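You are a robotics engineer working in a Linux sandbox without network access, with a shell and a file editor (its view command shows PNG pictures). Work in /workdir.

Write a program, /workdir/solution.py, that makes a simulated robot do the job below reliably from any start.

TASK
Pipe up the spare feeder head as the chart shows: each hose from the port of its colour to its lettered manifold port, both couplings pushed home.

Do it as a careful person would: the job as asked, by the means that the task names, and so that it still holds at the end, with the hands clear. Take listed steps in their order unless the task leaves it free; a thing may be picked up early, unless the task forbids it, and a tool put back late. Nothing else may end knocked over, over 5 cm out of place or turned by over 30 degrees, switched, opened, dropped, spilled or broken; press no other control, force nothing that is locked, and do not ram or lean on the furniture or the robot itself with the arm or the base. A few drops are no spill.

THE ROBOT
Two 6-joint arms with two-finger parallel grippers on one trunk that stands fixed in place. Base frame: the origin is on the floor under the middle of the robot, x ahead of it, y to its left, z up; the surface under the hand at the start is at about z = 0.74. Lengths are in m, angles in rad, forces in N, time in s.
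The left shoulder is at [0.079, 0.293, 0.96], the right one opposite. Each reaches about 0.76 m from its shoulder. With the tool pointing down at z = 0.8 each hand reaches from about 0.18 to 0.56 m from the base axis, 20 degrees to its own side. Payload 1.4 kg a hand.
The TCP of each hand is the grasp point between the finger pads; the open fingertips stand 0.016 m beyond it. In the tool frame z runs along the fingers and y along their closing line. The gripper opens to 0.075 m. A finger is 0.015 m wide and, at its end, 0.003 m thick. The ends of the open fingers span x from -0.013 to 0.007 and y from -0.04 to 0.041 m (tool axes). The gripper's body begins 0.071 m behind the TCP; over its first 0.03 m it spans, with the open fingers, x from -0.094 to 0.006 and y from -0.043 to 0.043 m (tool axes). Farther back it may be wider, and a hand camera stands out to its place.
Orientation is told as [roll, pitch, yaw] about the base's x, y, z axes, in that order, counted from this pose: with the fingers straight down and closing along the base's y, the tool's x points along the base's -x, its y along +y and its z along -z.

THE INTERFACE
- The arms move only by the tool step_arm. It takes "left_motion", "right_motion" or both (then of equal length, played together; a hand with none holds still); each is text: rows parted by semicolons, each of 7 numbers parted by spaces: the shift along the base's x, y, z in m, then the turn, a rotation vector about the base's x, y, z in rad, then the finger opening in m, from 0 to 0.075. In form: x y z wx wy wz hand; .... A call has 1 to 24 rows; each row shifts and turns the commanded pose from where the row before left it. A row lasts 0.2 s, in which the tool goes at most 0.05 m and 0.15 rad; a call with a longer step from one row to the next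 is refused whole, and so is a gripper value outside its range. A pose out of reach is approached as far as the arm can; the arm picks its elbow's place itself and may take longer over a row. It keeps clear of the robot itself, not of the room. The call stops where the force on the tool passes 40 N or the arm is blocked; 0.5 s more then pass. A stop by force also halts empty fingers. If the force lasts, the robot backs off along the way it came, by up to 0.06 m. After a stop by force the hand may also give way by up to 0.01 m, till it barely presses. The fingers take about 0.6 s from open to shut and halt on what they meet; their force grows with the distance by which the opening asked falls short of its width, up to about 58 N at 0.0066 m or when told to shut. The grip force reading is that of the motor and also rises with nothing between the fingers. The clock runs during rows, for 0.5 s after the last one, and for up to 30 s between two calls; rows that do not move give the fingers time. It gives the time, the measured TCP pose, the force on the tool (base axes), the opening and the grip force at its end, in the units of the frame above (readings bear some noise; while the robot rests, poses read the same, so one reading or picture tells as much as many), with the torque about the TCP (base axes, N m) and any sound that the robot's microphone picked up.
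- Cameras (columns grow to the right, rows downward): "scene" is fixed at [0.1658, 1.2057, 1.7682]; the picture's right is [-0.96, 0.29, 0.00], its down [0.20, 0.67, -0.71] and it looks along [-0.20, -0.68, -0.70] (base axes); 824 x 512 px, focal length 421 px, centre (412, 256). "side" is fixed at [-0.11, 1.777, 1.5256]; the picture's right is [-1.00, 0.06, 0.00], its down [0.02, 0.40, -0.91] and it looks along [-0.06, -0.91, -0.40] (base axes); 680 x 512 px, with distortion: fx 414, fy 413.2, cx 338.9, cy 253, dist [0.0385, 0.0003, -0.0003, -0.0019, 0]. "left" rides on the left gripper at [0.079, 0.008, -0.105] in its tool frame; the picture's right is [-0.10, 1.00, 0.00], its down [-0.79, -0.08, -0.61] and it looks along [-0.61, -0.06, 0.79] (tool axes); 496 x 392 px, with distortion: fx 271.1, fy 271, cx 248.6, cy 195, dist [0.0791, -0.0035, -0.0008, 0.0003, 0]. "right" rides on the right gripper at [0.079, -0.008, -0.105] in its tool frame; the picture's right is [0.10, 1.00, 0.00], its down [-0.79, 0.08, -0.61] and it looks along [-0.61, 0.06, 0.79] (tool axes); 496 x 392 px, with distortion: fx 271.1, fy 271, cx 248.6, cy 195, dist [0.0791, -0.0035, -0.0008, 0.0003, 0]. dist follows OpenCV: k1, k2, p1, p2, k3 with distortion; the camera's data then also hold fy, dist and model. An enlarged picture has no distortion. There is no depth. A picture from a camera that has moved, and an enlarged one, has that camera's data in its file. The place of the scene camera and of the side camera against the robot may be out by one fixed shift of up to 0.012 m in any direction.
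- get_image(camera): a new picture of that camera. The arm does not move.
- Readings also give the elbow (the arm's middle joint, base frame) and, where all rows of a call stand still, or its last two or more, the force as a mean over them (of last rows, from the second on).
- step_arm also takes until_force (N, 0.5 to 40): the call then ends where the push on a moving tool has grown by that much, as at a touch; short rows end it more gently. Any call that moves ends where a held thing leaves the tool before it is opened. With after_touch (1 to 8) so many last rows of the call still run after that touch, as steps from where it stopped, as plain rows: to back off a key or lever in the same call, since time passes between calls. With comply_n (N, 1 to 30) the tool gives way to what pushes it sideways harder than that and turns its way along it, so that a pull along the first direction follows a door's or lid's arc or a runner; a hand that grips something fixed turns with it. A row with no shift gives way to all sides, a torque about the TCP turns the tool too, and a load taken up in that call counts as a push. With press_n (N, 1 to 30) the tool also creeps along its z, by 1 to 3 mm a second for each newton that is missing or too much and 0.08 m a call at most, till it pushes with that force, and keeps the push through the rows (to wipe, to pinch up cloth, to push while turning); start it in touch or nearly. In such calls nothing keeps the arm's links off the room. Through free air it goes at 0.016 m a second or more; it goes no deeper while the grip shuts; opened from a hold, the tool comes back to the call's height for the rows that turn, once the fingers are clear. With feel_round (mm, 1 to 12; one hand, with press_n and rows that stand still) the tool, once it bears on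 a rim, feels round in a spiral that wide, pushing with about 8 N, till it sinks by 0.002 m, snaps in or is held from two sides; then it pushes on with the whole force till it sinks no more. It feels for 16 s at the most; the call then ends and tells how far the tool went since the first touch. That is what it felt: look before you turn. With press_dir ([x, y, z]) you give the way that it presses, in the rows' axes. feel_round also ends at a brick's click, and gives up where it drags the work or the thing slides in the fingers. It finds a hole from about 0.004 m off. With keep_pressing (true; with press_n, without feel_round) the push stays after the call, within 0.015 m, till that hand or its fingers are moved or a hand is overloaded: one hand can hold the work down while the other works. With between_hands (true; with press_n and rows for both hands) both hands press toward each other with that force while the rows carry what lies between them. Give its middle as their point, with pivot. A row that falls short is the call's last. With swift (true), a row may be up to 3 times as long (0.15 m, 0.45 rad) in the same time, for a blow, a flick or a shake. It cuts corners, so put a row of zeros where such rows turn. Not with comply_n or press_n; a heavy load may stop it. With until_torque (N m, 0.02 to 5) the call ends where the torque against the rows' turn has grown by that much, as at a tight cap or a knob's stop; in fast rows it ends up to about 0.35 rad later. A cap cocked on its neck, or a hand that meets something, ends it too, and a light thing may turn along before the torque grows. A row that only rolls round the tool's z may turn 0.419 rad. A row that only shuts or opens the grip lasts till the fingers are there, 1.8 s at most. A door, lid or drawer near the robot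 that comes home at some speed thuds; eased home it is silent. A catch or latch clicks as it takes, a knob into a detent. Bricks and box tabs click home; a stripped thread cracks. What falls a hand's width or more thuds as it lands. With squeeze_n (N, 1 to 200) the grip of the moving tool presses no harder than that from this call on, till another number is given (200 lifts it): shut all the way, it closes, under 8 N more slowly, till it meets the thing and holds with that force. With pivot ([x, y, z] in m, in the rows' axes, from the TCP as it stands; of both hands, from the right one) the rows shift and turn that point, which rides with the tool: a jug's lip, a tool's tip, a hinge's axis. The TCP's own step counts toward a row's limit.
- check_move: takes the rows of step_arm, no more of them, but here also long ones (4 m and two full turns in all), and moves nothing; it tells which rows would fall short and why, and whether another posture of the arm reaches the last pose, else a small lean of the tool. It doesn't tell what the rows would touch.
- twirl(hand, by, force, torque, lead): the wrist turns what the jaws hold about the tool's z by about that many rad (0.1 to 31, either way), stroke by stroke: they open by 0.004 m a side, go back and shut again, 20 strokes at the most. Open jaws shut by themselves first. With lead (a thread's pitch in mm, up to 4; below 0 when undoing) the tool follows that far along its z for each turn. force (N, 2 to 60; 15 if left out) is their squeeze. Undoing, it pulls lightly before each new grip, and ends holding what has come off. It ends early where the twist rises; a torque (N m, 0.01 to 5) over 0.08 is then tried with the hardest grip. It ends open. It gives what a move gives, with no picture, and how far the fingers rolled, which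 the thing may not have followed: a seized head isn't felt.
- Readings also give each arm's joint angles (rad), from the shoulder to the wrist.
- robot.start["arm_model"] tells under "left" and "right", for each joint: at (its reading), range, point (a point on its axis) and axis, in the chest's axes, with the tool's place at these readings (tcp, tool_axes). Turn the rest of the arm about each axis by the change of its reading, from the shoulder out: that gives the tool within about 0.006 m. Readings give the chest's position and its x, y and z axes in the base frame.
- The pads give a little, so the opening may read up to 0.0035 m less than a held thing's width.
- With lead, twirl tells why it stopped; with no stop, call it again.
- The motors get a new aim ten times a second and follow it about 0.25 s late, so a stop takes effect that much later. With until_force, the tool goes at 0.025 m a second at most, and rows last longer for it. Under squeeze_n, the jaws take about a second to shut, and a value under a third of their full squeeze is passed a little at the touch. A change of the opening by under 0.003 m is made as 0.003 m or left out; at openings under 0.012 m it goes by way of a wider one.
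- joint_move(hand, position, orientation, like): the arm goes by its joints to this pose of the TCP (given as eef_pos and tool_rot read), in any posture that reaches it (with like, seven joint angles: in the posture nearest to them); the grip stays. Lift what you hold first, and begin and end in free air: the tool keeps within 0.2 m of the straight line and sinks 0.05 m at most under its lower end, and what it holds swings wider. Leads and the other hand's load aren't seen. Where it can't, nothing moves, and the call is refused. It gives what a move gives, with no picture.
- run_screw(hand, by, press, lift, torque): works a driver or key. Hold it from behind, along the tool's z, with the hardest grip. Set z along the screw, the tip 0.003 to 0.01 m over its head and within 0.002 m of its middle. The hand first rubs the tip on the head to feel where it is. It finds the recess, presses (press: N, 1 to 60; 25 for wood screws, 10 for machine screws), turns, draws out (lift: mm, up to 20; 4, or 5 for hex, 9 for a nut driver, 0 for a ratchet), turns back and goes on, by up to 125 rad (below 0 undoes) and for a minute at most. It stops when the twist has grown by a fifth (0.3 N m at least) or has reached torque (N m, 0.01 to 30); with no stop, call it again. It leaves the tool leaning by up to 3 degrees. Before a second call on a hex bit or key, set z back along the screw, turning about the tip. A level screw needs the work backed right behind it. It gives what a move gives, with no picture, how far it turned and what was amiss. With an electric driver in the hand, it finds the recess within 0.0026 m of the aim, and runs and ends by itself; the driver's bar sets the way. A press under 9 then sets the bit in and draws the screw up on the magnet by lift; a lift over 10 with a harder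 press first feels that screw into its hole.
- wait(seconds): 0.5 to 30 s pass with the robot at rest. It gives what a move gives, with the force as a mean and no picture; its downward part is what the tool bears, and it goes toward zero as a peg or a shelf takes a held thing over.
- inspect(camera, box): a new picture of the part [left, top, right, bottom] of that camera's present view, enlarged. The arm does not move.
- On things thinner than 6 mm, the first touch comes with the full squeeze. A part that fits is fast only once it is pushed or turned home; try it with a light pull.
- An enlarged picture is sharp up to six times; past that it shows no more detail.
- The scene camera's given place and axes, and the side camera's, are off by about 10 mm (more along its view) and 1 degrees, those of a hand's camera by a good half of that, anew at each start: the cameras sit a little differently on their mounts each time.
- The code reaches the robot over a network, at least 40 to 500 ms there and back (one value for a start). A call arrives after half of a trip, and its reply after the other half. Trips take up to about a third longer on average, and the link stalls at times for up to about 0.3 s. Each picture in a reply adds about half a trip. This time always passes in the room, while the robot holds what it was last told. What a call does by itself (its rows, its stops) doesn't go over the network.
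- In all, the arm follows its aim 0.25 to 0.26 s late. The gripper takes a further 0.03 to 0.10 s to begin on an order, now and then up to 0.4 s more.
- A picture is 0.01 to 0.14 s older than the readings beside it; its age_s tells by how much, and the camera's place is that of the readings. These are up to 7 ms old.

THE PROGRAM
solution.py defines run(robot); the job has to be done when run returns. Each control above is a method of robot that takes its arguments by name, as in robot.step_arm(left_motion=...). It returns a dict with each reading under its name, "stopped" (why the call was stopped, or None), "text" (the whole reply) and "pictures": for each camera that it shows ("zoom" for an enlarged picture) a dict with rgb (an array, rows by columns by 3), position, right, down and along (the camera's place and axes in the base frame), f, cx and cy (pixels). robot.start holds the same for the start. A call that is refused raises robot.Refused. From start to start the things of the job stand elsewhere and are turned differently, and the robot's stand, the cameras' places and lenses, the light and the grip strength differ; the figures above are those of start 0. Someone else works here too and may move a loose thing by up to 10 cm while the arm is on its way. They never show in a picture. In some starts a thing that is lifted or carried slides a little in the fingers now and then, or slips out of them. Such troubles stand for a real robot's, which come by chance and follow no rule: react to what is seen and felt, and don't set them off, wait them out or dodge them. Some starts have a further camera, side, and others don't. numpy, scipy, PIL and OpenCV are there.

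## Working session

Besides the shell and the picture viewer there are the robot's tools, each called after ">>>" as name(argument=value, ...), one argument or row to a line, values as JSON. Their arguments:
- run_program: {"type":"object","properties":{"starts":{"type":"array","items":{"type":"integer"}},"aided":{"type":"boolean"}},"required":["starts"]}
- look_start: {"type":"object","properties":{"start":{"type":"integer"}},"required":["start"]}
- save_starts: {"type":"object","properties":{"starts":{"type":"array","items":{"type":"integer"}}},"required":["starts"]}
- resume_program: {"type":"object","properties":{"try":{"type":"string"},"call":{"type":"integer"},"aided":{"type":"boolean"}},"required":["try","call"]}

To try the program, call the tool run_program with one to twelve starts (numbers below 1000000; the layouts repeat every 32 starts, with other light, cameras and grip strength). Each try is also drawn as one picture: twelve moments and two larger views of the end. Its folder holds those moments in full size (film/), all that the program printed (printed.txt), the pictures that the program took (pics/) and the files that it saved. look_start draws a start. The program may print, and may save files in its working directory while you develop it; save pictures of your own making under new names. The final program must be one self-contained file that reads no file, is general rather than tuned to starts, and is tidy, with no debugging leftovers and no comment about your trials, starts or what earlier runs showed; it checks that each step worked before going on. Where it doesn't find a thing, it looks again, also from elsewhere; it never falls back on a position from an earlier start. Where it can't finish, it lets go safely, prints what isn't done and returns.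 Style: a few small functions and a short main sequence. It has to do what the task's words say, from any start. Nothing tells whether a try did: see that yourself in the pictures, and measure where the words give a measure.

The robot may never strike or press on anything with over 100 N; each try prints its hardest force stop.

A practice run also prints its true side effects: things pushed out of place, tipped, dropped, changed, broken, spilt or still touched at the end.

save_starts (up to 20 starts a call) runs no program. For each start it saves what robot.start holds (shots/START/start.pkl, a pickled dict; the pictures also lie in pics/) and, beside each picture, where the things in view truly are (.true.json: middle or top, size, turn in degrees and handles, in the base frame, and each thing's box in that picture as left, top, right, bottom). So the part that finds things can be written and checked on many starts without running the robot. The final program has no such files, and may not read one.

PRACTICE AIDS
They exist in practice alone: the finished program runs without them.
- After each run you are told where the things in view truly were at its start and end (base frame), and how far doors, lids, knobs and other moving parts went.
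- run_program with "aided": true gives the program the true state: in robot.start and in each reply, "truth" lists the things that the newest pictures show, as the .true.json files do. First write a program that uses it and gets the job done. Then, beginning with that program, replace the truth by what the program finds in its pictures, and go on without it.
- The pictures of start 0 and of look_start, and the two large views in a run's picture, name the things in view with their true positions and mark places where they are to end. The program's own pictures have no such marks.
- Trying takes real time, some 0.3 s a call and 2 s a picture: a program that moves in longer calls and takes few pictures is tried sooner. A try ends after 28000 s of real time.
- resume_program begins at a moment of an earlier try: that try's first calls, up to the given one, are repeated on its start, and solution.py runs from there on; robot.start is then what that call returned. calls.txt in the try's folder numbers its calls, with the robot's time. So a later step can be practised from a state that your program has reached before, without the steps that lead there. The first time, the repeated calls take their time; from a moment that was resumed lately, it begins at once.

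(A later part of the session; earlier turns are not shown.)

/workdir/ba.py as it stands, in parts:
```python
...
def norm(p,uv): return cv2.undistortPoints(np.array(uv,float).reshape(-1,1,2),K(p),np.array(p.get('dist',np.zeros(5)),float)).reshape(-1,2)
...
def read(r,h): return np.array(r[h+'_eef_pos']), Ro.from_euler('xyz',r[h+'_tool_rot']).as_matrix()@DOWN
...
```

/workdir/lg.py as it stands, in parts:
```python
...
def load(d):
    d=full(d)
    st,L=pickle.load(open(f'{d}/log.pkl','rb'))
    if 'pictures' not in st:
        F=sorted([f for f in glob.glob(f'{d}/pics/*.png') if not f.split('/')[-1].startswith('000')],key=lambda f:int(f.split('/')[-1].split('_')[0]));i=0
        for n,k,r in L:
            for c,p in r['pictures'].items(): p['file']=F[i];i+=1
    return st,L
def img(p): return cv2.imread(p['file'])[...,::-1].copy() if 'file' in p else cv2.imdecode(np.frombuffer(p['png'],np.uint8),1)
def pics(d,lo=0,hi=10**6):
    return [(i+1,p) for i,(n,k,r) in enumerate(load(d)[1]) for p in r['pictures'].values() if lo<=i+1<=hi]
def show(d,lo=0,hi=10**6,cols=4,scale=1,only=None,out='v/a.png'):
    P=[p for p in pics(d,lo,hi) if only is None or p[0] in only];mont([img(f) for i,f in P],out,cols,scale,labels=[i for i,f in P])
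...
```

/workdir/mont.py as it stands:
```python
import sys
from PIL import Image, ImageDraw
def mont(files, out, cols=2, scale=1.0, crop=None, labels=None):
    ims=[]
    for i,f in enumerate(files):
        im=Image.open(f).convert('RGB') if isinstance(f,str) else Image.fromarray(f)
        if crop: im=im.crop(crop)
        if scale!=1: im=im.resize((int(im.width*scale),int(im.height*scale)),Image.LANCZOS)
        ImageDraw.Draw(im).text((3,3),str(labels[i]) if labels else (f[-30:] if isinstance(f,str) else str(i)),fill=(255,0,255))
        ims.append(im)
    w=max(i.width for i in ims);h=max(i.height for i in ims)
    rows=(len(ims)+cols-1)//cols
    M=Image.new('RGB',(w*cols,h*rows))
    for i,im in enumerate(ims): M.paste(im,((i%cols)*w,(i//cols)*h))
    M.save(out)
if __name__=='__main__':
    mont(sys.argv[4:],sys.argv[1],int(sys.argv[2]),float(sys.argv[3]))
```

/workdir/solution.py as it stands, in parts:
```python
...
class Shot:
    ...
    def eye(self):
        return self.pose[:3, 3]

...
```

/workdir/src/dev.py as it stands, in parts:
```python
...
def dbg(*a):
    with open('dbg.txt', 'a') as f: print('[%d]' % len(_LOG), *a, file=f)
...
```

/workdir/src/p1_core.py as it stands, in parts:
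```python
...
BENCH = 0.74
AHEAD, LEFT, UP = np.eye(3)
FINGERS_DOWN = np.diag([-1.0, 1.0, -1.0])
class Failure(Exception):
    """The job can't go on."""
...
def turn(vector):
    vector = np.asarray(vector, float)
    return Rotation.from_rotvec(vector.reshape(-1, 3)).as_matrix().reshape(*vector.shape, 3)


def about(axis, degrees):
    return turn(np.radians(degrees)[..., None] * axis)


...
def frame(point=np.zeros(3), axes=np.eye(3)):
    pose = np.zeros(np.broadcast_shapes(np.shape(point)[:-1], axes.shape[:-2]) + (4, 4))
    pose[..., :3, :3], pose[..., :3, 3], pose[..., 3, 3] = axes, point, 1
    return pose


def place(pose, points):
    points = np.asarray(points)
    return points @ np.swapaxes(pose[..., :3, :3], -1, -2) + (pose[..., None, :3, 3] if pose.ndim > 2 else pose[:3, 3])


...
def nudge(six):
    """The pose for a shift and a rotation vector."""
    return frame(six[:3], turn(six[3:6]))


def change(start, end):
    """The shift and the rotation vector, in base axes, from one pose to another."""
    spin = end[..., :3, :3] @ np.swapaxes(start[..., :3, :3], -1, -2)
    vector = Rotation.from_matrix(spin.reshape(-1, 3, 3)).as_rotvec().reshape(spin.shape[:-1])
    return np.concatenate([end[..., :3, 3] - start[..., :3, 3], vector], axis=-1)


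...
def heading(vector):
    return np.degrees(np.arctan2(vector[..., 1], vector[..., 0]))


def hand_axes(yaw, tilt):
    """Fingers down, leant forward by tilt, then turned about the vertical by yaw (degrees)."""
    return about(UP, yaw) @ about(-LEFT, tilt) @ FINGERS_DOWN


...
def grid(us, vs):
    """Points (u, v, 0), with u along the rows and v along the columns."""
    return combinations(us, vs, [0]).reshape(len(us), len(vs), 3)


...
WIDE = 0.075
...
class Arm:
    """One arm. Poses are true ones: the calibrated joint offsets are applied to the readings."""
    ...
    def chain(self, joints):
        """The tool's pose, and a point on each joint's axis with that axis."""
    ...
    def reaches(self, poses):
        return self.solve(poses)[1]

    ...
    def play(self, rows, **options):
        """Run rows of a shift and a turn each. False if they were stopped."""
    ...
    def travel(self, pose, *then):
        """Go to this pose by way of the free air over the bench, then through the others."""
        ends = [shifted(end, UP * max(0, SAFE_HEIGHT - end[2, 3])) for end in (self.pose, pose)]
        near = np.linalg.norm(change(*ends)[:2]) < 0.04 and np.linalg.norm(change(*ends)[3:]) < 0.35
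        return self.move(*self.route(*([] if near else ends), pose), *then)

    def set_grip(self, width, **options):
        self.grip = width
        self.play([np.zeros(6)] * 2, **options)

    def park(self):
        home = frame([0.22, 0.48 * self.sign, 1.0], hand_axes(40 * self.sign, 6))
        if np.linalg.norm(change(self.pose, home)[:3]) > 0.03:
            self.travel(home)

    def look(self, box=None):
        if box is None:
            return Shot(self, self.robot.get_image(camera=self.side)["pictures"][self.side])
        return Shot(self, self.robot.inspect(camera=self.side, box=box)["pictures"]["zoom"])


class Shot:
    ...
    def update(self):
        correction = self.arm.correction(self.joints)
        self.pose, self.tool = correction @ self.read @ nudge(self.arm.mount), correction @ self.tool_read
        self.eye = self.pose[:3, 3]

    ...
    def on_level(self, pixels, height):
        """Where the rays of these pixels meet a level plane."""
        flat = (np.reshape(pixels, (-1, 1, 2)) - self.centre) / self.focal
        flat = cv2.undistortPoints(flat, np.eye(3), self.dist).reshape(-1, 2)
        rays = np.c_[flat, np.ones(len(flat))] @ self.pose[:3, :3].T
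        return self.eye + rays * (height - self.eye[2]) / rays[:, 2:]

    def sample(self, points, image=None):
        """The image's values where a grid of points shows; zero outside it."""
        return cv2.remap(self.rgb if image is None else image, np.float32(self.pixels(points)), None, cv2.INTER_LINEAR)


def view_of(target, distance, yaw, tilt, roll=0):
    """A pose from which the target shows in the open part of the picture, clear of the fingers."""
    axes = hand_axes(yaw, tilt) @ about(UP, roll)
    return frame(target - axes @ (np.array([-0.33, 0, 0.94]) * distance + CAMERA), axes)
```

View /workdir/v/a.png

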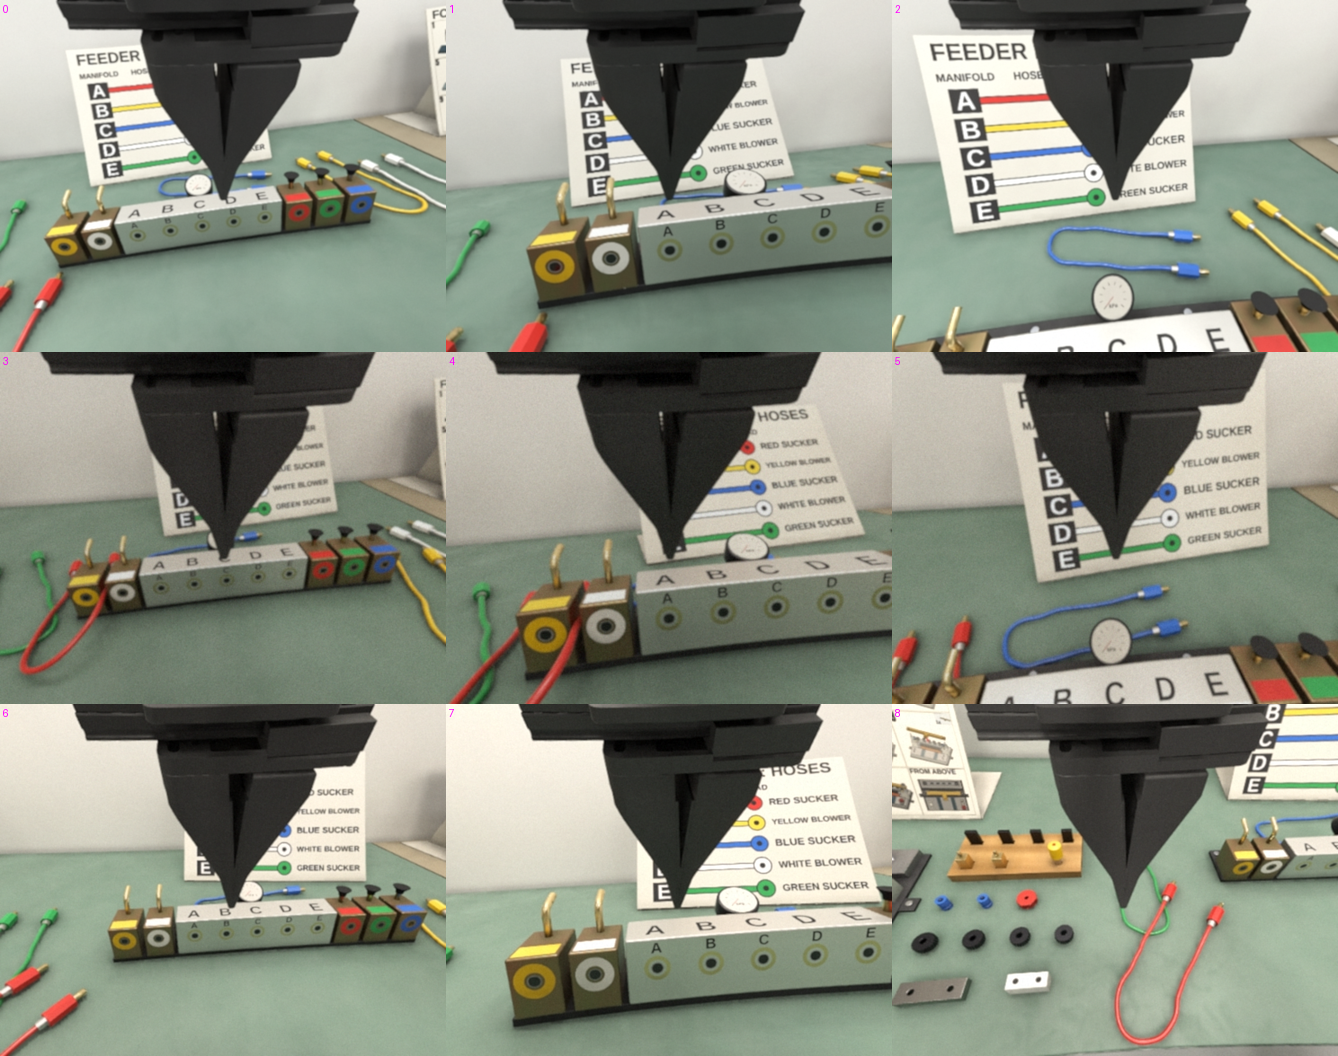

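```bash
cd /workdir; cat > src/p2_head.py <<'E'

# ---------------------------------------------------------------- colours

# Hue in degrees and saturation of each colour, after dividing by the bench's own colour.
HUES = {"red": (0, 1.1), "yellow": (43, 0.72), "green": (136, 0.52), "blue": (-133, 0.7)}


def light_and_chroma(image):
    light = image.mean(axis=-1) + 0.03
    red, green, blue = np.moveaxis(image, -1, 0) / light
    return light, (2 * red - green - blue) / 6 ** 0.5 + 1j * (green - blue) / 2 ** 0.5


def share(colour, image, ground=1.0):
    """How much of this colour each pixel holds, from 0 to 1. In the image the bench is (1, 1, 1)."""
    light, chroma = light_and_chroma(image)
    if colour == "white":
        return np.float32(np.clip((light / ground - 1.1) / 0.35, 0, 1) * np.clip((0.3 - abs(chroma)) / 0.12, 0, 1))
    hue, full = HUES[colour]
    chroma = chroma * np.exp(-1j * np.radians(hue))
    return np.float32(np.clip(1.4 * (chroma.real - 1.8 * abs(chroma.imag)) / full - 0.1, 0, 1))


def bench_colour(shot):
    """The colour of the bare bench in this picture: its known tint, as bright as it shows here."""
    pixels = shot.rgb[:len(shot.rgb) // 2:3, ::3].reshape(-1, 3) / shot.arm.tint
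    light = pixels.mean(axis=1)
    plain = np.linalg.norm(pixels - light[:, None], axis=1) < 0.055 * light
    return np.float32(shot.arm.tint * np.median(light[plain] if plain.mean() > 0.05 else light))


# ---------------------------------------------------------------- the head, and calibration on it

# The head's frame has its origin in the middle manifold port, x into the ports and y to the left.
PORT_Y = np.array([185, 140, 90, 45, 0, -45, -90, -140, -185, -230]) / 1000
PORT_HEIGHT = 0.040
MANIFOLD = [2, 3, 4, 5, 6]
COLOURED = [0, 1, 7, 8, 9]
FACE_STEP = 0.0005


def ports(head):
    return place(head, np.outer(PORT_Y, LEFT))


def disc(radius):
    """A round kernel with a soft edge; the radius is in pixels."""
    span = np.arange(-15, 16)
    return np.clip(radius + 0.5 - np.hypot(*np.meshgrid(span, span)), 0, 1).astype(np.float32)


def holes(shot, head, ys, zs):
    """Pixels of the dark, round holes that show in this part of the head's face."""
    light = shot.sample(place(head, grid(zs, ys)[..., ::-1])).max(axis=2)
    core, rim = disc(0.0046 / FACE_STEP), disc(0.007 / FACE_STEP)
    match = cv2.filter2D(light, -1, (rim - core) / (rim - core).sum() - core / core.sum())
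    soft = cv2.GaussianBlur(light, (0, 0), 1.5)
    peaks = (match == cv2.dilate(match, np.ones((21, 21)))) & (match > 4)
    circle = about(UP, np.arange(0, 360, 15))[:, :2, 0].T / FACE_STEP
    found = []
    for row, col in np.argwhere(peaks[20:-20, 20:-20]) + 20:
        inner, outer = (soft[tuple(np.rint(circle * radius + [[row], [col]]).astype(int))] for radius in (0.002, 0.009))
        if outer.min() > 1.45 * inner.max() + 4 and outer.max() < 1.6 * outer.min():
            fine = [(a - c) / (2 * (a - 2 * b + c)) * FACE_STEP
                    for a, b, c in (match[row - 1:row + 2, col], match[row, col - 1:col + 2])]
            found.append(shot.pixels(place(head, [0, ys[col] + fine[1], zs[row] + fine[0]])))
    return found


def ring_colours(shot, spots, radius):
    """The colour on a circle round each of these points of the head's face."""
    return np.median(shot.sample(spots[:, None] + radius * about(AHEAD, np.arange(0, 360, 15)) @ UP), axis=1)


def match_row(shot, pixels):
    """Match holes to the row of ports: the head's pose, and the pixel of each port that shows."""
    spots = shot.on_level(pixels, BENCH + PORT_HEIGHT)
    ring, beyond = ring_colours(shot, spots, 0.013), ring_colours(shot, spots, 0.0175)
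    ringed = np.linalg.norm(ring - beyond, axis=1) > 0.12 * np.linalg.norm(beyond, axis=1)
    unlike = np.isin(np.arange(len(PORT_Y)), MANIFOLD)[:, None] == ringed
    spots = spots[:, 0] + 1j * spots[:, 1]
    best, head, seen = 0, None, {}
    first, second = np.triu_indices(len(PORT_Y), 1)
    for a in spots:
        for b in spots[spots.imag < a.imag]:
            along = (a - b) / (PORT_Y[first] - PORT_Y[second])
            for k in np.flatnonzero((abs(abs(along) - 1) < 0.2) & (abs(along.real) < 0.5)):
                middle = a - along[k] * PORT_Y[first[k]]
                gaps = abs((middle + along[k] * PORT_Y)[:, None] - spots) + unlike
                score = np.exp(-(gaps.min(axis=1) / 0.008) ** 2).sum()
                if score > best:
                    head = frame([middle.real, middle.imag, BENCH + PORT_HEIGHT], turn(UP * np.angle(along[k] / 1j)))
                    best, seen = score, {i: pixels[gap.argmin()] for i, gap in enumerate(gaps) if gap.min() < 0.012}
    return (head, seen) if len(seen) >= 4 and 0 < len(set(seen) & set(MANIFOLD)) < len(seen) else (None, {})


def search_head(shot):
    """Look for the row of ports anywhere in the picture."""
    pixels = []
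    for ahead in (0.14, 0.18, 0.22, 0.27, 0.33):
        wall = frame([shot.eye[0] + ahead, shot.eye[1], BENCH + PORT_HEIGHT])
        for pixel in holes(shot, wall, np.arange(-0.36, 0.36, FACE_STEP), np.arange(-0.09, 0.08, FACE_STEP)):
            if all(np.linalg.norm(pixel - other) > 4 for other in pixels):
                pixels.append(pixel)
    return match_row(shot, np.array(pixels)) if pixels else (None, {})


def ports_near(shot, head, within):
    """The pixel of each port that shows within this distance of where it is expected."""
    span = np.arange(-within - 0.011, within + 0.011, FACE_STEP)
    found = {index: holes(shot, head, span + y, span) for index, y in enumerate(PORT_Y)}
    return {index: pixels[0] for index, pixels in found.items() if len(pixels) == 1}


# The corners of the open fingertips that stand out farthest in the hand's picture, in tool axes.
TIP_CORNERS = np.array([[0.0065, -0.0391, 0.0148], [0.0065, 0.0391, 0.0148]])


def fingertip_pixels(opened, shut):
    """The two open fingertips, from two pictures of the same place; None if they don't stand out."""
    ratio = np.divide(*(cv2.GaussianBlur(shot.rgb.max(axis=2) + 1, (0, 0), 0.8) for shot in (opened, shut)))
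    ratio /= np.median(ratio)
    cover = np.clip((0.95 - ratio) / (0.95 - np.percentile(ratio, 3)), 0, 1)
    _, labels, sizes, _ = cv2.connectedComponentsWithStats(
        cv2.morphologyEx(np.uint8(cover > 0.45), cv2.MORPH_OPEN, np.ones((3, 3))))
    tips = []
    for label in 1 + np.argsort(sizes[1:, cv2.CC_STAT_AREA])[-2:]:
        rows, cols = np.nonzero(labels == label)
        top = max(rows.min(), 3)
        col = cols[rows < top + 4].mean()
        tips.append([col, top + 2.5 - cover[top - 3:top + 3, int(col):int(col) + 2].mean(axis=1).sum()])
    tips, expected = np.array(sorted(tips)), opened.pixels(place(opened.tool_read, TIP_CORNERS), opened.read)
    return tips if len(tips) == 2 and np.abs(tips - expected).max() < 0.2 * opened.focal[0] else None


def whitening(shot, points):
    """Weighs the misses of these points' pixels, given that each joint has a little play."""
    _, pivots, axes = shot.arm.chain(shot.joints)
    base = shot.pixels(points)
    slopes = np.array([(shot.pixels(points - 1e-4 * np.cross(axis, points - pivot)) - base).ravel() / 1e-4
                       for pivot, axis in zip(pivots, axes)])
    slopes *= np.radians([0.1, 0.1, 0.1, 0.15, 0.2, 0.15])[:, None]
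    return np.linalg.inv(np.linalg.cholesky(slopes.T @ slopes + np.eye(base.size) * (0.001 * shot.focal[0]) ** 2))


class Calibration:
    """Fits the head's pose, and each arm's joint offsets and camera mount, to what was seen."""
    SPREAD = np.r_[np.radians([1, 1, 1, 2, 2, 2]), 0.005, 0.005, 0.009, np.radians([0.5, 0.5, 0.5, 0.3])]
    # Views of the ports: y along the head, distance, yaw, tilt, roll.
    VIEWS = {"left": [(0.08, 0.22, 0, 35, 0), (0, 0.28, 0, 35, 45), (-0.1, 0.28, -25, 35, -50), (-0.15, 0.22, 0, 33, 0),
                      (0.1, 0.26, -35, 20, 0), (0, 0.3, 0, 25, 0), (0.1, 0.25, 0, 30, -40), (-0.1, 0.25, -30, 30, 20)],
             "right": [(-0.12, 0.24, 0, 33, 0), (-0.12, 0.29, 10, 25, 0), (-0.14, 0.27, 10, 35, 45),
                       (-0.14, 0.27, 10, 35, -45), (-0.17, 0.24, 40, 25, 0), (-0.06, 0.26, 25, 35, 0),
                       (-0.17, 0.22, 0, 25, 0), (-0.1, 0.28, 30, 30, 30)]}

    def __init__(self, arms):
        self.arms, self.head = arms, None
        self.sightings, self.tips = [], []

    def misfit(self, values):
        self.head = frame(values[:3], turn(UP * values[3]))
        errors = values[4:].reshape(len(self.arms), -1)
        for arm, error in zip(self.arms, errors):
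            arm.offsets, arm.mount, arm.play_angle = error[:6], error[6:12], error[12]
        misses = [(errors / self.SPREAD).ravel(), [(values[2] - BENCH - PORT_HEIGHT) / 0.0004]]
        for shot, indices, pixels, weight in self.sightings:
            shot.update()
            misses.append(weight @ (shot.pixels(ports(self.head)[indices]) - pixels).ravel())
        for shot, pixels in self.tips:
            miss = shot.pixels(place(shot.tool_read, TIP_CORNERS), shot.read @ nudge(shot.arm.mount)) - pixels
            misses.append(miss.ravel() / shot.focal[0] / 0.001)
        return np.concatenate(misses)

    def fit(self):
        start = np.r_[self.head[:3, 3], change(frame(), self.head)[5],
                      np.ravel([np.r_[arm.offsets, arm.mount, arm.play_angle] for arm in self.arms])]
        self.misfit(least_squares(self.misfit, start, loss="soft_l1", f_scale=2.0, x_scale=0.01, max_nfev=20).x)

    def add(self, shot, seen):
        """Take in the ports seen in a picture, but for those that don't fit. False if too few do."""
        while len(seen) >= 4:
            indices, pixels = list(seen), np.array(list(seen.values()))
            self.sightings.append((shot, indices, pixels, whitening(shot, ports(self.head)[indices])))
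            self.fit()
            misses = np.linalg.norm(shot.pixels(ports(self.head)[indices]) - pixels, axis=1)
            dbg('sighting', shot.arm.side, indices, misses.max().round(1))
            if misses.max() < 4:
                return True
            self.sightings.pop()
            del seen[indices[misses.argmax()]]
        self.fit()
        return False

    def sight_fingertips(self, arm):
        """Find the fingertips in the hand's picture, and the bench's tint behind them."""
        for y in (0.09, 0.0, 0.18):
            arm.grip = WIDE
            arm.travel(frame([0.30, y + 0.06 * arm.sign, 0.87], FINGERS_DOWN))
            opened = arm.look([115, 50, 385, 215])
            arm.set_grip(0.0)
            tips = fingertip_pixels(opened, arm.look([115, 50, 385, 215]))
            if tips is not None:
                self.tips.append((opened, tips))
                colour = np.median(opened.rgb.reshape(-1, 3), axis=0)
                arm.tint = colour / colour.mean()
                return
        raise Failure("the %s camera doesn't show the fingertips" % arm.side)

    def find_head(self, arm):
        for y, tilt in ((0.19, 25), (0.05, 25), (0.33, 25), (0.15, 40), (-0.1, 30)):
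            arm.travel(frame([0.32, y, 0.95], hand_axes(0, tilt)))
            shot = arm.look()
            self.head, seen = search_head(shot)
            if seen and self.add(shot, seen):
                return
        raise Failure("the feeder head wasn't found")

    def sight_ports(self, arm):
        good = 0
        for y, *view in self.VIEWS[arm.side]:
            arm.travel(view_of(place(self.head, LEFT * y), *view))
            shot = arm.look()
            good += self.add(shot, ports_near(shot, self.head, 0.015) if good > 1 else search_head(shot)[1])
            if good == 5:
                break
        if good < 3:
            raise Failure("the %s camera doesn't show the ports" % arm.side)

    def coloured_ports(self):
        """The port of each colour."""
        rings = {index: [] for index in COLOURED}
        for shot, indices, *_ in self.sightings:
            for index, ring in zip(indices, ring_colours(shot, ports(self.head)[indices], 0.012) / bench_colour(shot)):
                rings.get(index, []).append(ring)
        rings = np.array([np.median(ring or [np.ones(3)], axis=0) for ring in rings.values()])
        found = {colour: COLOURED[share(colour, rings).argmax()] for colour in HUES if share(colour, rings).max() > 0.3}
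        rest = set(COLOURED) - set(found.values())
        if len(rest) > 1:
            raise Failure("the ports' colours can't be told apart")
        return {**found, "white": rest.pop()}


def chart_rows(shot, head):
    """The colours of the chart's bars from row A down to row E; None if they don't all show."""
    sheet = head @ frame([0.33, 0, 0.09], about(LEFT, -55) @ FINGERS_DOWN @ about(UP, 0))
    image = shot.sample(place(sheet, grid(np.arange(-0.2, 0.2, 0.001), np.arange(0.3, -0.3, -0.001)))) / bench_colour(shot)
    light, chroma = light_and_chroma(image)
    paper = cv2.morphologyEx(np.uint8((light > 1.3) & (abs(chroma) < 0.3)), cv2.MORPH_CLOSE, np.ones((30, 1)))
    starts = {}
    for colour in HUES:
        bars = cv2.morphologyEx(np.uint8(share(colour, image) * paper > 0.4), cv2.MORPH_OPEN, np.ones((3, 25)))
        count, labels, sizes, _ = cv2.connectedComponentsWithStats(bars)
        if count < 2:
            return None
        rows, cols = np.nonzero(labels == 1 + sizes[1:, cv2.CC_STAT_AREA].argmax())
        starts[colour] = np.array([rows[cols < cols.min() + 5].mean(), cols.min()])
    order = sorted(starts, key=lambda colour: starts[colour][0])
    steps = np.diff([starts[colour][0] for colour in order])
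    row, col = np.int32(2 * starts[order[0]] - starts[order[1]])
    letter_above = np.mean(light[row - 8:row + 8, col - 22:col - 6] < 0.9) > 0.5
    order.insert(steps.argmax() + 1 if steps.max() > 1.5 * steps.min() else 0 if letter_above else 4, "white")
    dbg('chart', starts, letter_above)
    return order if np.ptp([col for _, col in starts.values()]) < 0.8 * steps.sum() else None


def read_chart(arm, head):
    """The manifold port of each colour."""
    for yaw, tilt in ((0, 42), (-15, 35), (15, 48)):
        arm.travel(view_of(place(head, [0.33, 0, 0.09]), 0.42, yaw, tilt))
        order = chart_rows(arm.look(), head)
        if order:
            return dict(zip(order, MANIFOLD))
    raise Failure("the chart can't be read")

E
cat > exp.py <<'E'
def overlook(arm, point):
    yaw = 0.6 * heading(point - arm.points[0])
    poses = np.array([view_of(point, d, yaw, tilt) for tilt in (0, 8, 16, 24, 32) for d in (0.36, 0.32, 0.28)])
    arm.travel(poses[arm.reaches(poses).argmax()])
    return arm.look()

def run(robot):
    arms = left, right = [Arm(robot, 'left'), Arm(robot, 'right')]
    cal = Calibration(arms)
    right.park(); left.park()
    for arm in arms:
        cal.sight_fingertips(arm)
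        if arm is left: cal.find_head(arm)
        cal.sight_ports(arm)
        if arm is left:
            try: print(read_chart(left, cal.head))
            except Failure as e: print(e)
        spots = [(-.11, .05), (-.05, .32), (.13, .33), (.16, 0), (-.11, -.16)] if arm is left else [(-.07, -.36), (.13, -.36)]
        for x, y in spots:
            overlook(arm, place(cal.head, [x, y, -0.04])); dbg('survey')
        things = arm.robot.get_image(camera='scene')['truth']
        for t in things:
            if 'coupling' in t['name'] and (t['centre'][1] > -0.04) == (arm.side == 'left') and 'blue' not in t['name']:
                g = frame(np.array(t['centre']) + UP * 0.1, hand_axes(t['yaw'] + 90, 30))
                if arm.reaches(g):
                    arm.grip = 0.032
                    arm.travel(g); arm.look(); dbg('close', t['name'], t['centre'], t['yaw'])
        arm.park()
    print(cal.coloured_ports())
E
cat > build.sh <<'E'
cat src/p*.py ${1:-exp.py} src/dev.py > solution.py; python -c "import ast;ast.parse(open('solution.py').read())"
E
mv src/p3_see.py old/p3_see_old.py; mv src/p4_fit.py old/p4_fit.py; sh build.sh
cat > t16.py <<'E'
import pickle,types,time,numpy as np
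np.set_printoptions(precision=3,suppress=True,linewidth=200)
exec(open('src/p1_core.py').read()+open('src/p2_head.py').read())
st=pickle.load(open('shots/0/start.pkl','rb'))
A={s:Arm(types.SimpleNamespace(start=st),s) for s in ('left','right')}
for hx,hy in ((.46,.116),(.49,.235),(.46,.235),(.49,.116)):
    head=frame([hx,hy,.78])
    for s,a in A.items():
        P=np.array([view_of(place(head,LEFT*y),*v) for y,*v in Calibration.VIEWS[s]])
        print(s,a.reaches(P)*1,P[:,2,3])
    P=np.array([view_of(place(head, [0.33, 0, 0.09]), 0.42, yaw, tilt) for yaw,tilt in ((0, 42), (-15, 35), (15, 48))]);print(A['left'].reaches(P),P[:,:3,3].ravel())
    for s,spots in (('left',[(-.11, .05), (-.05, .32), (.13, .33), (.16, 0), (-.11, -.16)]),('right',[(-.07, -.36), (.13, -.36)])):
        for x,y in spots:
            arm=A[s];point=place(head,[x,y,-.04]);yaw = 0.6 * heading(point - arm.points[0])
            o=[(tilt,d) for tilt in (0, 8, 16, 24, 32) for d in (0.36, 0.32, 0.28)]
            ok=arm.reaches(np.array([view_of(point, d, yaw, tilt) for tilt,d in o]));print(o[ok.argmax()] if ok.any() else None,end=' ')
    print()
print((head @ frame([0.33, 0, 0.09], about(LEFT, -55) @ FINGERS_DOWN))[:3,:3])
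E
python t16.py
```

```text
left [1 1 1 1 1 1 1 1] [0.867 0.904 0.905 0.869 0.909 0.932 0.891 0.891]
right [1 1 1 1 1 1 1 1] [0.881 0.925 0.898 0.898 0.889 0.89  0.875 0.911]
[ True False  True] [0.552 0.116 1.045 0.582 0.172 1.073 0.543 0.05  1.02 ]
(0, 0.36) (0, 0.36) (16, 0.36) (16, 0.36) (0, 0.28) (0, 0.36) (16, 0.36) 
left [1 1 1 1 1 1 1 1] [0.867 0.904 0.905 0.869 0.909 0.932 0.891 0.891]
right [1 1 1 1 1 1 1 1] [0.881 0.925 0.898 0.898 0.889 0.89  0.875 0.911]
[ True False  True] [0.582 0.235 1.045 0.612 0.291 1.073 0.573 0.169 1.02 ]
(0, 0.36) (0, 0.28) (24, 0.36) (16, 0.36) (0, 0.36) (0, 0.36) (16, 0.36) 
left [1 1 1 1 1 1 1 1] [0.867 0.904 0.905 0.869 0.909 0.932 0.891 0.891]
right [1 1 1 1 1 1 1 1] [0.881 0.925 0.898 0.898 0.889 0.89  0.875 0.911]
[ True False  True] [0.552 0.235 1.045 0.582 0.291 1.073 0.543 0.169 1.02 ]
(0, 0.36) (0, 0.32) (16, 0.36) (16, 0.36) (0, 0.36) (0, 0.36) (16, 0.36) 
left [1 1 1 1 1 1 1 1] [0.867 0.904 0.905 0.869 0.909 0.932 0.891 0.891]
right [1 1 1 1 1 1 1 1] [0.881 0.925 0.898 0.898 0.889 0.89  0.875 0.911]
[ True False  True] [0.582 0.116 1.045 0.612 0.172 1.073 0.573 0.05  1.02 ]
(0, 0.36) (0, 0.36) (16, 0.36) (24, 0.36) (8, 0.36) (0, 0.36) (16, 0.36) 
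[[-0.574  0.     0.819]
 [ 0.     1.     0.   ]
 [-0.819  0.    -0.574]]
```

```bash
cd /workdir; sed -i 's/((0, 42), (-15, 35), (15, 48))/((0, 42), (-15, 46), (15, 48))/; s/about(LEFT, -55) @ FINGERS_DOWN @ about(UP, 0)/about(LEFT, -55) @ FINGERS_DOWN/' src/p2_head.py; sh build.sh
```

```text
(no output)
```

>>> run_program(
  starts=[19,27,11,24,6,13],
  aided=true,
)

```text
start 19: the program ran to its end; ended at 126 s after 60 calls; force stops 0; side effects: none; picture: runs/023_start19/film.png
truly, at the start (base frame, m): green hose middle [0.521, 0.469, 0.744]; green coupling middle [0.612, 0.558, 0.748], turned -60.0 degrees; green coupling middle [0.643, 0.506, 0.748], turned -60.0 degrees; red hose middle [0.482, 0.374, 0.761]; red coupling middle [0.594, 0.422, 0.749], turned -78.0 degrees; red coupling middle [0.607, 0.363, 0.749], turned -77.0 degrees; blue hose middle [0.596, 0.218, 0.744]; blue coupling middle [0.642, 0.1, 0.748], turned -172.0 degrees; blue coupling middle [0.583, 0.091, 0.748], turned -172.0 degrees; yellow hose middle [0.417, -0.115, 0.744]; yellow coupling middle [0.544, -0.125, 0.748], turned -108.0 degrees; yellow coupling middle [0.525, -0.182, 0.748], turned -108.0 degrees; white hose middle [0.491, -0.248, 0.744]; white coupling middle [0.603, -0.186, 0.748], turned -75.0 degrees; white coupling middle [0.618, -0.244, 0.748], turned -75.0 degrees; jogger pad middle [0.323, 0.685, 0.751], turned 0.0 degrees
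truly, at the end (base frame, m): green hose middle [0.521, 0.469, 0.744]; green coupling middle [0.612, 0.558, 0.748], turned -60.0 degrees; green coupling middle [0.643, 0.506, 0.748], turned -60.0 degrees; red hose middle [0.482, 0.374, 0.761]; red coupling middle [0.594, 0.422, 0.749], turned -78.0 degrees; red coupling middle [0.607, 0.363, 0.749], turned -77.0 degrees; blue hose middle [0.596, 0.218, 0.744]; blue coupling middle [0.642, 0.1, 0.748], turned -172.0 degrees; blue coupling middle [0.583, 0.091, 0.748], turned -172.0 degrees; yellow hose middle [0.417, -0.115, 0.744]; yellow coupling middle [0.544, -0.125, 0.748], turned -108.0 degrees; yellow coupling middle [0.525, -0.182, 0.748], turned -108.0 degrees; white hose middle [0.491, -0.248, 0.744]; white coupling middle [0.603, -0.186, 0.748], turned -75.0 degrees; white coupling middle [0.618, -0.244, 0.748], turned -75.0 degrees; jogger pad middle [0.323, 0.685, 0.751], turned 0.0 degrees
{'red': 2, 'yellow': 3, 'blue': 4, 'white': 5, 'green': 6}
Traceback (most recent call last):
  File "solution.py", line 595, in run
    try: _run(r)
         ~~~~^^^
  File "solution.py", line 541, in run
    cal.sight_ports(arm)
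    ~~~~~~~~~~~~~~~^^^^^
  File "solution.py", line 480, in sight_ports
    raise Failure("the %s camera doesn't show the ports" % arm.side)
<run_path>.Failure: the right camera doesn't show the ports

start 27: the program ran to its end; ended at 122 s after 69 calls; force stops 0; side effects: none; picture: runs/023_start27/film.png
truly, at the start (base frame, m): green hose middle [0.472, 0.478, 0.744]; green coupling middle [0.593, 0.525, 0.748], turned -82.0 degrees; green coupling middle [0.597, 0.464, 0.748], turned -82.0 degrees; red hose middle [0.333, 0.463, 0.746]; red coupling middle [0.459, 0.424, 0.749], turned -120.0 degrees; red coupling middle [0.411, 0.361, 0.748], turned -128.0 degrees; blue hose middle [0.605, 0.124, 0.744]; blue coupling middle [0.643, 0.002, 0.748], turned -176.0 degrees; blue coupling middle [0.583, -0.002, 0.748], turned -176.0 degrees; yellow hose middle [0.441, -0.189, 0.744]; yellow coupling middle [0.568, -0.176, 0.748], turned -98.0 degrees; yellow coupling middle [0.56, -0.235, 0.748], turned -98.0 degrees; white hose middle [0.432, -0.316, 0.744]; white coupling middle [0.556, -0.284, 0.748], turned -89.0 degrees; white coupling middle [0.556, -0.344, 0.748], turned -89.0 degrees; jogger pad middle [0.323, 0.635, 0.751], turned 0.0 degrees
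truly, at the end (base frame, m): green hose middle [0.472, 0.478, 0.744]; green coupling middle [0.593, 0.525, 0.748], turned -82.0 degrees; green coupling middle [0.597, 0.464, 0.748], turned -82.0 degrees; red hose middle [0.333, 0.463, 0.746]; red coupling middle [0.459, 0.424, 0.749], turned -120.0 degrees; red coupling middle [0.411, 0.361, 0.748], turned -128.0 degrees; blue hose middle [0.605, 0.124, 0.744]; blue coupling middle [0.643, 0.002, 0.748], turned -176.0 degrees; blue coupling middle [0.583, -0.002, 0.748], turned -176.0 degrees; yellow hose middle [0.441, -0.189, 0.744]; yellow coupling middle [0.568, -0.176, 0.748], turned -98.0 degrees; yellow coupling middle [0.56, -0.235, 0.748], turned -98.0 degrees; white hose middle [0.432, -0.316, 0.744]; white coupling middle [0.556, -0.284, 0.748], turned -89.0 degrees; white coupling middle [0.556, -0.344, 0.748], turned -89.0 degrees; jogger pad middle [0.323, 0.635, 0.751], turned 0.0 degrees
{'red': 2, 'yellow': 3, 'blue': 4, 'white': 5, 'green': 6}
{'red': 7, 'yellow': 0, 'green': 8, 'blue': 9, 'white': 1}

start 11: the program ran to its end; ended at 121 s after 64 calls; force stops 0; side effects: none; picture: runs/023_start11/film.png
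truly, at the start (base frame, m): green hose middle [0.55, 0.665, 0.745]; green coupling middle [0.675, 0.631, 0.748], turned -125.0 degrees; green coupling middle [0.641, 0.582, 0.748], turned -125.0 degrees; red hose middle [0.414, 0.61, 0.744]; red coupling middle [0.537, 0.576, 0.748], turned -119.0 degrees; red coupling middle [0.508, 0.524, 0.748], turned -119.0 degrees; blue hose middle [0.668, 0.298, 0.744]; blue coupling middle [0.65, 0.169, 0.748], turned 152.0 degrees; blue coupling middle [0.597, 0.197, 0.748], turned 152.0 degrees; yellow hose middle [0.542, -0.027, 0.747]; yellow coupling middle [0.669, -0.013, 0.748], turned -100.0 degrees; yellow coupling middle [0.659, -0.072, 0.748], turned -100.0 degrees; white hose middle [0.336, -0.093, 0.744]; white coupling middle [0.461, -0.117, 0.748], turned -114.0 degrees; white coupling middle [0.436, -0.171, 0.748], turned -114.0 degrees; end cone middle [0.483, -0.505, 0.751], turned -90.0 degrees
truly, at the end (base frame, m): green hose middle [0.55, 0.665, 0.745]; green coupling middle [0.675, 0.631, 0.748], turned -125.0 degrees; green coupling middle [0.641, 0.582, 0.748], turned -125.0 degrees; red hose middle [0.414, 0.61, 0.744]; red coupling middle [0.537, 0.576, 0.748], turned -119.0 degrees; red coupling middle [0.508, 0.524, 0.748], turned -119.0 degrees; blue hose middle [0.668, 0.298, 0.744]; blue coupling middle [0.65, 0.169, 0.748], turned 152.0 degrees; blue coupling middle [0.597, 0.197, 0.748], turned 152.0 degrees; yellow hose middle [0.542, -0.027, 0.747]; yellow coupling middle [0.669, -0.013, 0.748], turned -100.0 degrees; yellow coupling middle [0.659, -0.072, 0.748], turned -100.0 degrees; white hose middle [0.336, -0.093, 0.744]; white coupling middle [0.461, -0.117, 0.748],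 turned -114.0 degrees; white coupling middle [0.436, -0.171, 0.748], turned -114.0 degrees; end cone middle [0.483, -0.505, 0.751], turned -90.0 degrees
the chart can't be read
{'red': 7, 'yellow': 0, 'green': 8, 'blue': 9, 'white': 1}

start 24: the program ran to its end; ended at 152 s after 74 calls; force stops 0; side effects: none; picture: runs/023_start24/film.png
truly, at the start (base frame, m): green hose middle [0.352, 0.561, 0.744]; green coupling middle [0.481, 0.534, 0.748], turned -126.0 degrees; green coupling middle [0.446, 0.486, 0.748], turned -126.0 degrees; red hose middle [0.531, 0.355, 0.747]; red coupling middle [0.639, 0.3, 0.748], turned -122.0 degrees; red coupling middle [0.607, 0.249, 0.748], turned -122.0 degrees; blue hose middle [0.697, 0.208, 0.767]; blue coupling middle [0.668, 0.088, 0.749], turned 150.0 degrees; blue coupling middle [0.616, 0.118, 0.749], turned 150.0 degrees; yellow hose middle [0.508, -0.201, 0.744]; yellow coupling middle [0.626, -0.15, 0.748], turned -80.0 degrees; yellow coupling middle [0.636, -0.209, 0.748], turned -80.0 degrees; white hose middle [0.4, -0.361, 0.744]; white coupling middle [0.494, -0.275, 0.748], turned -61.0 degrees; white coupling middle [0.523, -0.327, 0.748], turned -61.0 degrees; end cone middle [0.483, -0.655, 0.751], turned -90.0 degrees
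truly, at the end (base frame, m): green hose middle [0.352, 0.561, 0.744]; green coupling middle [0.481, 0.534, 0.748], turned -126.0 degrees; green coupling middle [0.446, 0.486, 0.748], turned -126.0 degrees; red hose middle [0.531, 0.355, 0.747]; red coupling middle [0.639, 0.3, 0.748], turned -122.0 degrees; red coupling middle [0.607, 0.249, 0.748], turned -122.0 degrees; blue hose middle [0.697, 0.208, 0.767]; blue coupling middle [0.668, 0.088, 0.749], turned 150.0 degrees; blue coupling middle [0.616, 0.118, 0.749], turned 150.0 degrees; yellow hose middle [0.508, -0.201, 0.744]; yellow coupling middle [0.626, -0.15, 0.748], turned -80.0 degrees; yellow coupling middle [0.636, -0.209, 0.748], turned -80.0 degrees; white hose middle [0.4, -0.361, 0.744]; white coupling middle [0.494, -0.275, 0.748], turned -61.0 degrees; white coupling middle [0.523, -0.327, 0.748], turned -61.0 degrees; jogger pad middle [0.323, 0.635, 0.751], turned 0.0 degrees
the chart can't be read
{'red': 7, 'yellow': 0, 'green': 8, 'blue': 9, 'white': 1}

start 6: the program ran to its end; ended at 122 s after 60 calls; force stops 0; side effects: none; picture: runs/023_start6/film.png
truly, at the start (base frame, m): green hose middle [0.574, 0.678, 0.744]; green coupling middle [0.702, 0.68, 0.748], turned -105.0 degrees; green coupling middle [0.687, 0.622, 0.748], turned -105.0 degrees; red hose middle [0.543, 0.498, 0.744]; red coupling middle [0.645, 0.471, 0.748], turned -94.0 degrees; red coupling middle [0.641, 0.411, 0.748], turned -94.0 degrees; blue hose middle [0.642, 0.382, 0.747]; blue coupling middle [0.671, 0.259, 0.749], turned 176.0 degrees; blue coupling middle [0.611, 0.263, 0.748], turned 177.0 degrees; yellow hose middle [0.517, -0.1, 0.746]; yellow coupling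 middle [0.604, -0.014, 0.748], turned -54.0 degrees; yellow coupling middle [0.639, -0.063, 0.748], turned -54.0 degrees; white hose middle [0.404, -0.101, 0.744]; white coupling middle [0.529, -0.123, 0.748], turned -114.0 degrees; white coupling middle [0.505, -0.178, 0.748], turned -114.0 degrees; end cone middle [0.483, -0.505, 0.751], turned -90.0 degrees
truly, at the end (base frame, m): green hose middle [0.574, 0.678, 0.744]; green coupling middle [0.702, 0.68, 0.748], turned -105.0 degrees; green coupling middle [0.687, 0.622, 0.748], turned -105.0 degrees; red hose middle [0.543, 0.498, 0.744]; red coupling middle [0.645, 0.471, 0.748], turned -94.0 degrees; red coupling middle [0.641, 0.411, 0.748], turned -94.0 degrees; blue hose middle [0.642, 0.382, 0.747]; blue coupling middle [0.671, 0.259, 0.749], turned 176.0 degrees; blue coupling middle [0.611, 0.263, 0.748], turned 177.0 degrees; yellow hose middle [0.517, -0.1, 0.746]; yellow coupling middle [0.604, -0.014, 0.748], turned -54.0 degrees; yellow coupling middle [0.639, -0.063, 0.748], turned -54.0 degrees; white hose middle [0.404, -0.101, 0.744]; white coupling middle [0.529, -0.123, 0.748], turned -114.0 degrees; white coupling middle [0.505, -0.178, 0.748], turned -114.0 degrees; end cone middle [0.483, -0.505, 0.751], turned -90.0 degrees
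{'red': 2, 'yellow': 3, 'blue': 4, 'white': 5, 'green': 6}
{'red': 7, 'yellow': 0, 'green': 8, 'blue': 9, 'white': 1}

start 13: the program ran to its end; ended at 116 s after 64 calls; force stops 0; side effects: none; picture: runs/023_start13/film.png
truly, at the start (base frame, m): green hose middle [0.518, 0.552, 0.744]; green coupling middle [0.645, 0.55, 0.748], turned -105.0 degrees; green coupling middle [0.63, 0.492, 0.748], turned -105.0 degrees; red hose middle [0.307, 0.285, 0.744]; red coupling middle [0.418, 0.347, 0.748], turned -75.0 degrees; red coupling middle [0.434, 0.29, 0.748], turned -75.0 degrees; blue hose middle [0.622, 0.194, 0.744]; blue coupling middle [0.653, 0.071, 0.748], turned -180.0 degrees; blue coupling middle [0.593, 0.07, 0.748], turned -180.0 degrees; yellow hose middle [0.505, -0.141, 0.747]; yellow coupling middle [0.612, -0.065, 0.748], turned -77.0 degrees; yellow coupling middle [0.625, -0.124, 0.748], turned -77.0 degrees; white hose middle [0.453, -0.16, 0.744]; white coupling middle [0.58, -0.17, 0.749], turned -108.0 degrees; white coupling middle [0.561, -0.227, 0.748], turned -108.0 degrees; end cone middle [0.483, -0.605, 0.751], turned -90.0 degrees
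truly, at the end (base frame, m): green hose middle [0.518, 0.552, 0.744]; green coupling middle [0.645, 0.55, 0.748], turned -105.0 degrees; green coupling middle [0.63, 0.492, 0.748], turned -105.0 degrees; red hose middle [0.307, 0.285, 0.744]; red coupling middle [0.418, 0.347, 0.748], turned -75.0 degrees; red coupling middle [0.434, 0.29, 0.748], turned -75.0 degrees; blue hose middle [0.622, 0.194, 0.744]; blue coupling middle [0.653, 0.071, 0.748], turned -180.0 degrees; yellow hose middle [0.505, -0.141, 0.747]; yellow coupling middle [0.612, -0.065, 0.748], turned -77.0 degrees; yellow coupling middle [0.625, -0.124, 0.748], turned -77.0 degrees; white hose middle [0.453, -0.16, 0.744]; white coupling middle [0.561, -0.227, 0.748], turned -108.0 degrees; jogger pad middle [0.323, 0.685, 0.751], turned 0.0 degrees; thumb nut middle [0.388, 0.646, 0.748], turned -90.0 degrees; thumb nut middle [0.388, 0.709, 0.748], turned -90.0 degrees
{'red': 2, 'yellow': 3, 'blue': 4, 'white': 5, 'green': 6}
{'red': 7, 'yellow': 0, 'green': 8, 'blue': 9, 'white': 1}
```

```bash
cd /workdir; for s in 19 27 11 24; do echo == $s; grep -E "sighting|chart|real" runs/023_start$s/dbg.txt | cut -c1-170; done; python - <<'E'
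from lg import *
P=pics('023_start19');ims=[img(p)[::-1,::-1].copy() for i,p in P[-8:-4]];lab=[i for i,p in P[-8:-4]]
for d in ('023_start11','023_start24'):
    P=pics(d);ims+=[img(p)[::-1,::-1].copy() for i,p in P[8:10]];lab+=[i for i,p in P[8:10]]
mont(ims,'v/a.png',4,0.75,labels=lab)
E
```

```text
== 19
[8] sighting left [0, 1, 2, 3, 4, 5, 6, 7, 8, 9] 0.3
[10] sighting left [0, 1, 2, 3, 4, 5, 6] 3.8
[12] sighting left [3, 4, 5, 6, 7, 8, 9] 0.6
[14] sighting left [2, 3, 4, 5, 6, 7, 8] 1.1
[16] sighting left [4, 5, 6, 7, 8, 9] 2.7
[20] sighting left [0, 2, 3, 4, 5, 6, 7, 8] 2.0
[24] chart {'red': array([147.0926, 257.    ]), 'yellow': array([197.5, 259. ]), 'green': array([331.2812, 373.    ]), 'blue': array([246.0909, 261.    ])} False
[48] sighting right [1, 5, 6, 7, 8, 9] 15.0
[48] sighting right [1, 5, 6, 7, 8] 6.4
[48] sighting right [1, 6, 7, 8] 0.9
[50] sighting right [6, 7, 8, 9] 6.2
[52] sighting right [2, 3, 4, 5, 6, 7, 8] 5.8
[52] sighting right [2, 3, 4, 5, 6, 8] 7.7
[52] sighting right [2, 3, 4, 5, 6] 8.0
[52] sighting right [2, 3, 4, 5] 6.6
[56] sighting right [2, 3, 4, 5, 6, 7, 8] 15.5
[56] sighting right [2, 3, 4, 5, 6, 7] 5.4
[56] sighting right [3, 4, 5, 6, 7] 4.1
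[56] sighting right [3, 4, 5, 6] 3.5
[60] sighting right [4, 5, 6, 7] 6.8
[60] real 158 cpu 22
== 27
[7] sighting left [0, 1, 2, 3, 4, 5, 6, 7, 8, 9] 0.3
[9] sighting left [0, 1, 2, 3, 4, 5, 6] 1.9
[11] sighting left [2, 3, 4, 5, 6, 7, 8] 1.4
[13] sighting left [2, 3, 4, 5, 6, 7, 8] 3.2
[15] sighting left [4, 5, 6, 7, 8, 9] 2.9
[17] sighting left [0, 2, 3, 4, 5] 2.9
[21] chart {'red': array([142.7115, 267.    ]), 'yellow': array([190.5, 264. ]), 'green': array([338.1111, 371.    ]), 'blue': array([237.9091, 261.    ])} False
[47] sighting right [2, 3, 4, 5, 6, 7, 8, 9] 9.7
[47] sighting right [3, 4, 5, 6, 7, 8, 9] 1.9
[49] sighting right [0, 1, 2, 3, 4, 5, 6, 7, 8, 9] 1.0
[51] sighting right [4, 5, 6, 7, 8, 9] 1.7
[53] sighting right [1, 2, 3, 4, 5, 6, 7, 8] 2.2
[55] sighting right [5, 6, 7, 8, 9] 1.1
[69] real 152 cpu 11
== 11
[8] sighting left [1, 2, 3, 4, 5, 6, 7, 8, 9] 0.7
[10] sighting left [0, 1, 2, 3, 4, 5, 6] 2.0
[12] sighting left [2, 3, 4, 5, 6, 7, 8, 9] 1.0
[14] sighting left [2, 3, 4, 5, 6, 7, 8, 9] 2.6
[16] sighting left [4, 5, 6, 7, 8, 9] 1.9
[18] sighting left [2, 3, 4, 5, 6, 7] 1.8
[46] sighting right [4, 5, 6, 7, 8, 9] 0.9
[48] sighting right [1, 2, 3, 4, 5, 6, 7, 8, 9] 2.5
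[50] sighting right [5, 6, 7, 8, 9] 1.7
[52] sighting right [0, 2, 3, 4, 5, 6, 7, 8] 0.7
[54] sighting right [5, 6, 7, 8] 1.9
[64] real 151 cpu 10
== 24
[8] sighting left [0, 1, 2, 3, 4, 5, 6, 7, 8, 9] 3.4
[10] sighting left [0, 1, 2, 3, 4, 5] 1.8
[12] sighting left [3, 4, 5, 6, 7, 8, 9] 1.1
[14] sighting left [1, 2, 3, 4, 5, 6, 7, 8, 9] 5.0
[14] sighting left [1, 2, 3, 4, 5, 6, 7, 8] 3.2
[16] sighting left [4, 5, 6, 7, 8, 9] 3.8
[18] sighting left [0, 2, 3, 4] 4.0
[20] sighting left [2, 3, 4, 5, 6, 7, 8, 9] 1.1
[52] sighting right [3, 4, 5, 6, 7, 8, 9] 0.7
[54] sighting right [1, 2, 3, 4, 5, 6, 7, 8, 9] 1.1
[56] sighting right [5, 6, 7, 8, 9] 1.6
[58] sighting right [0, 1, 2, 3, 4, 5, 6, 7, 8] 1.2
[60] sighting right [4, 5, 6, 7, 8, 9] 0.6
[74] real 184 cpu 11
```

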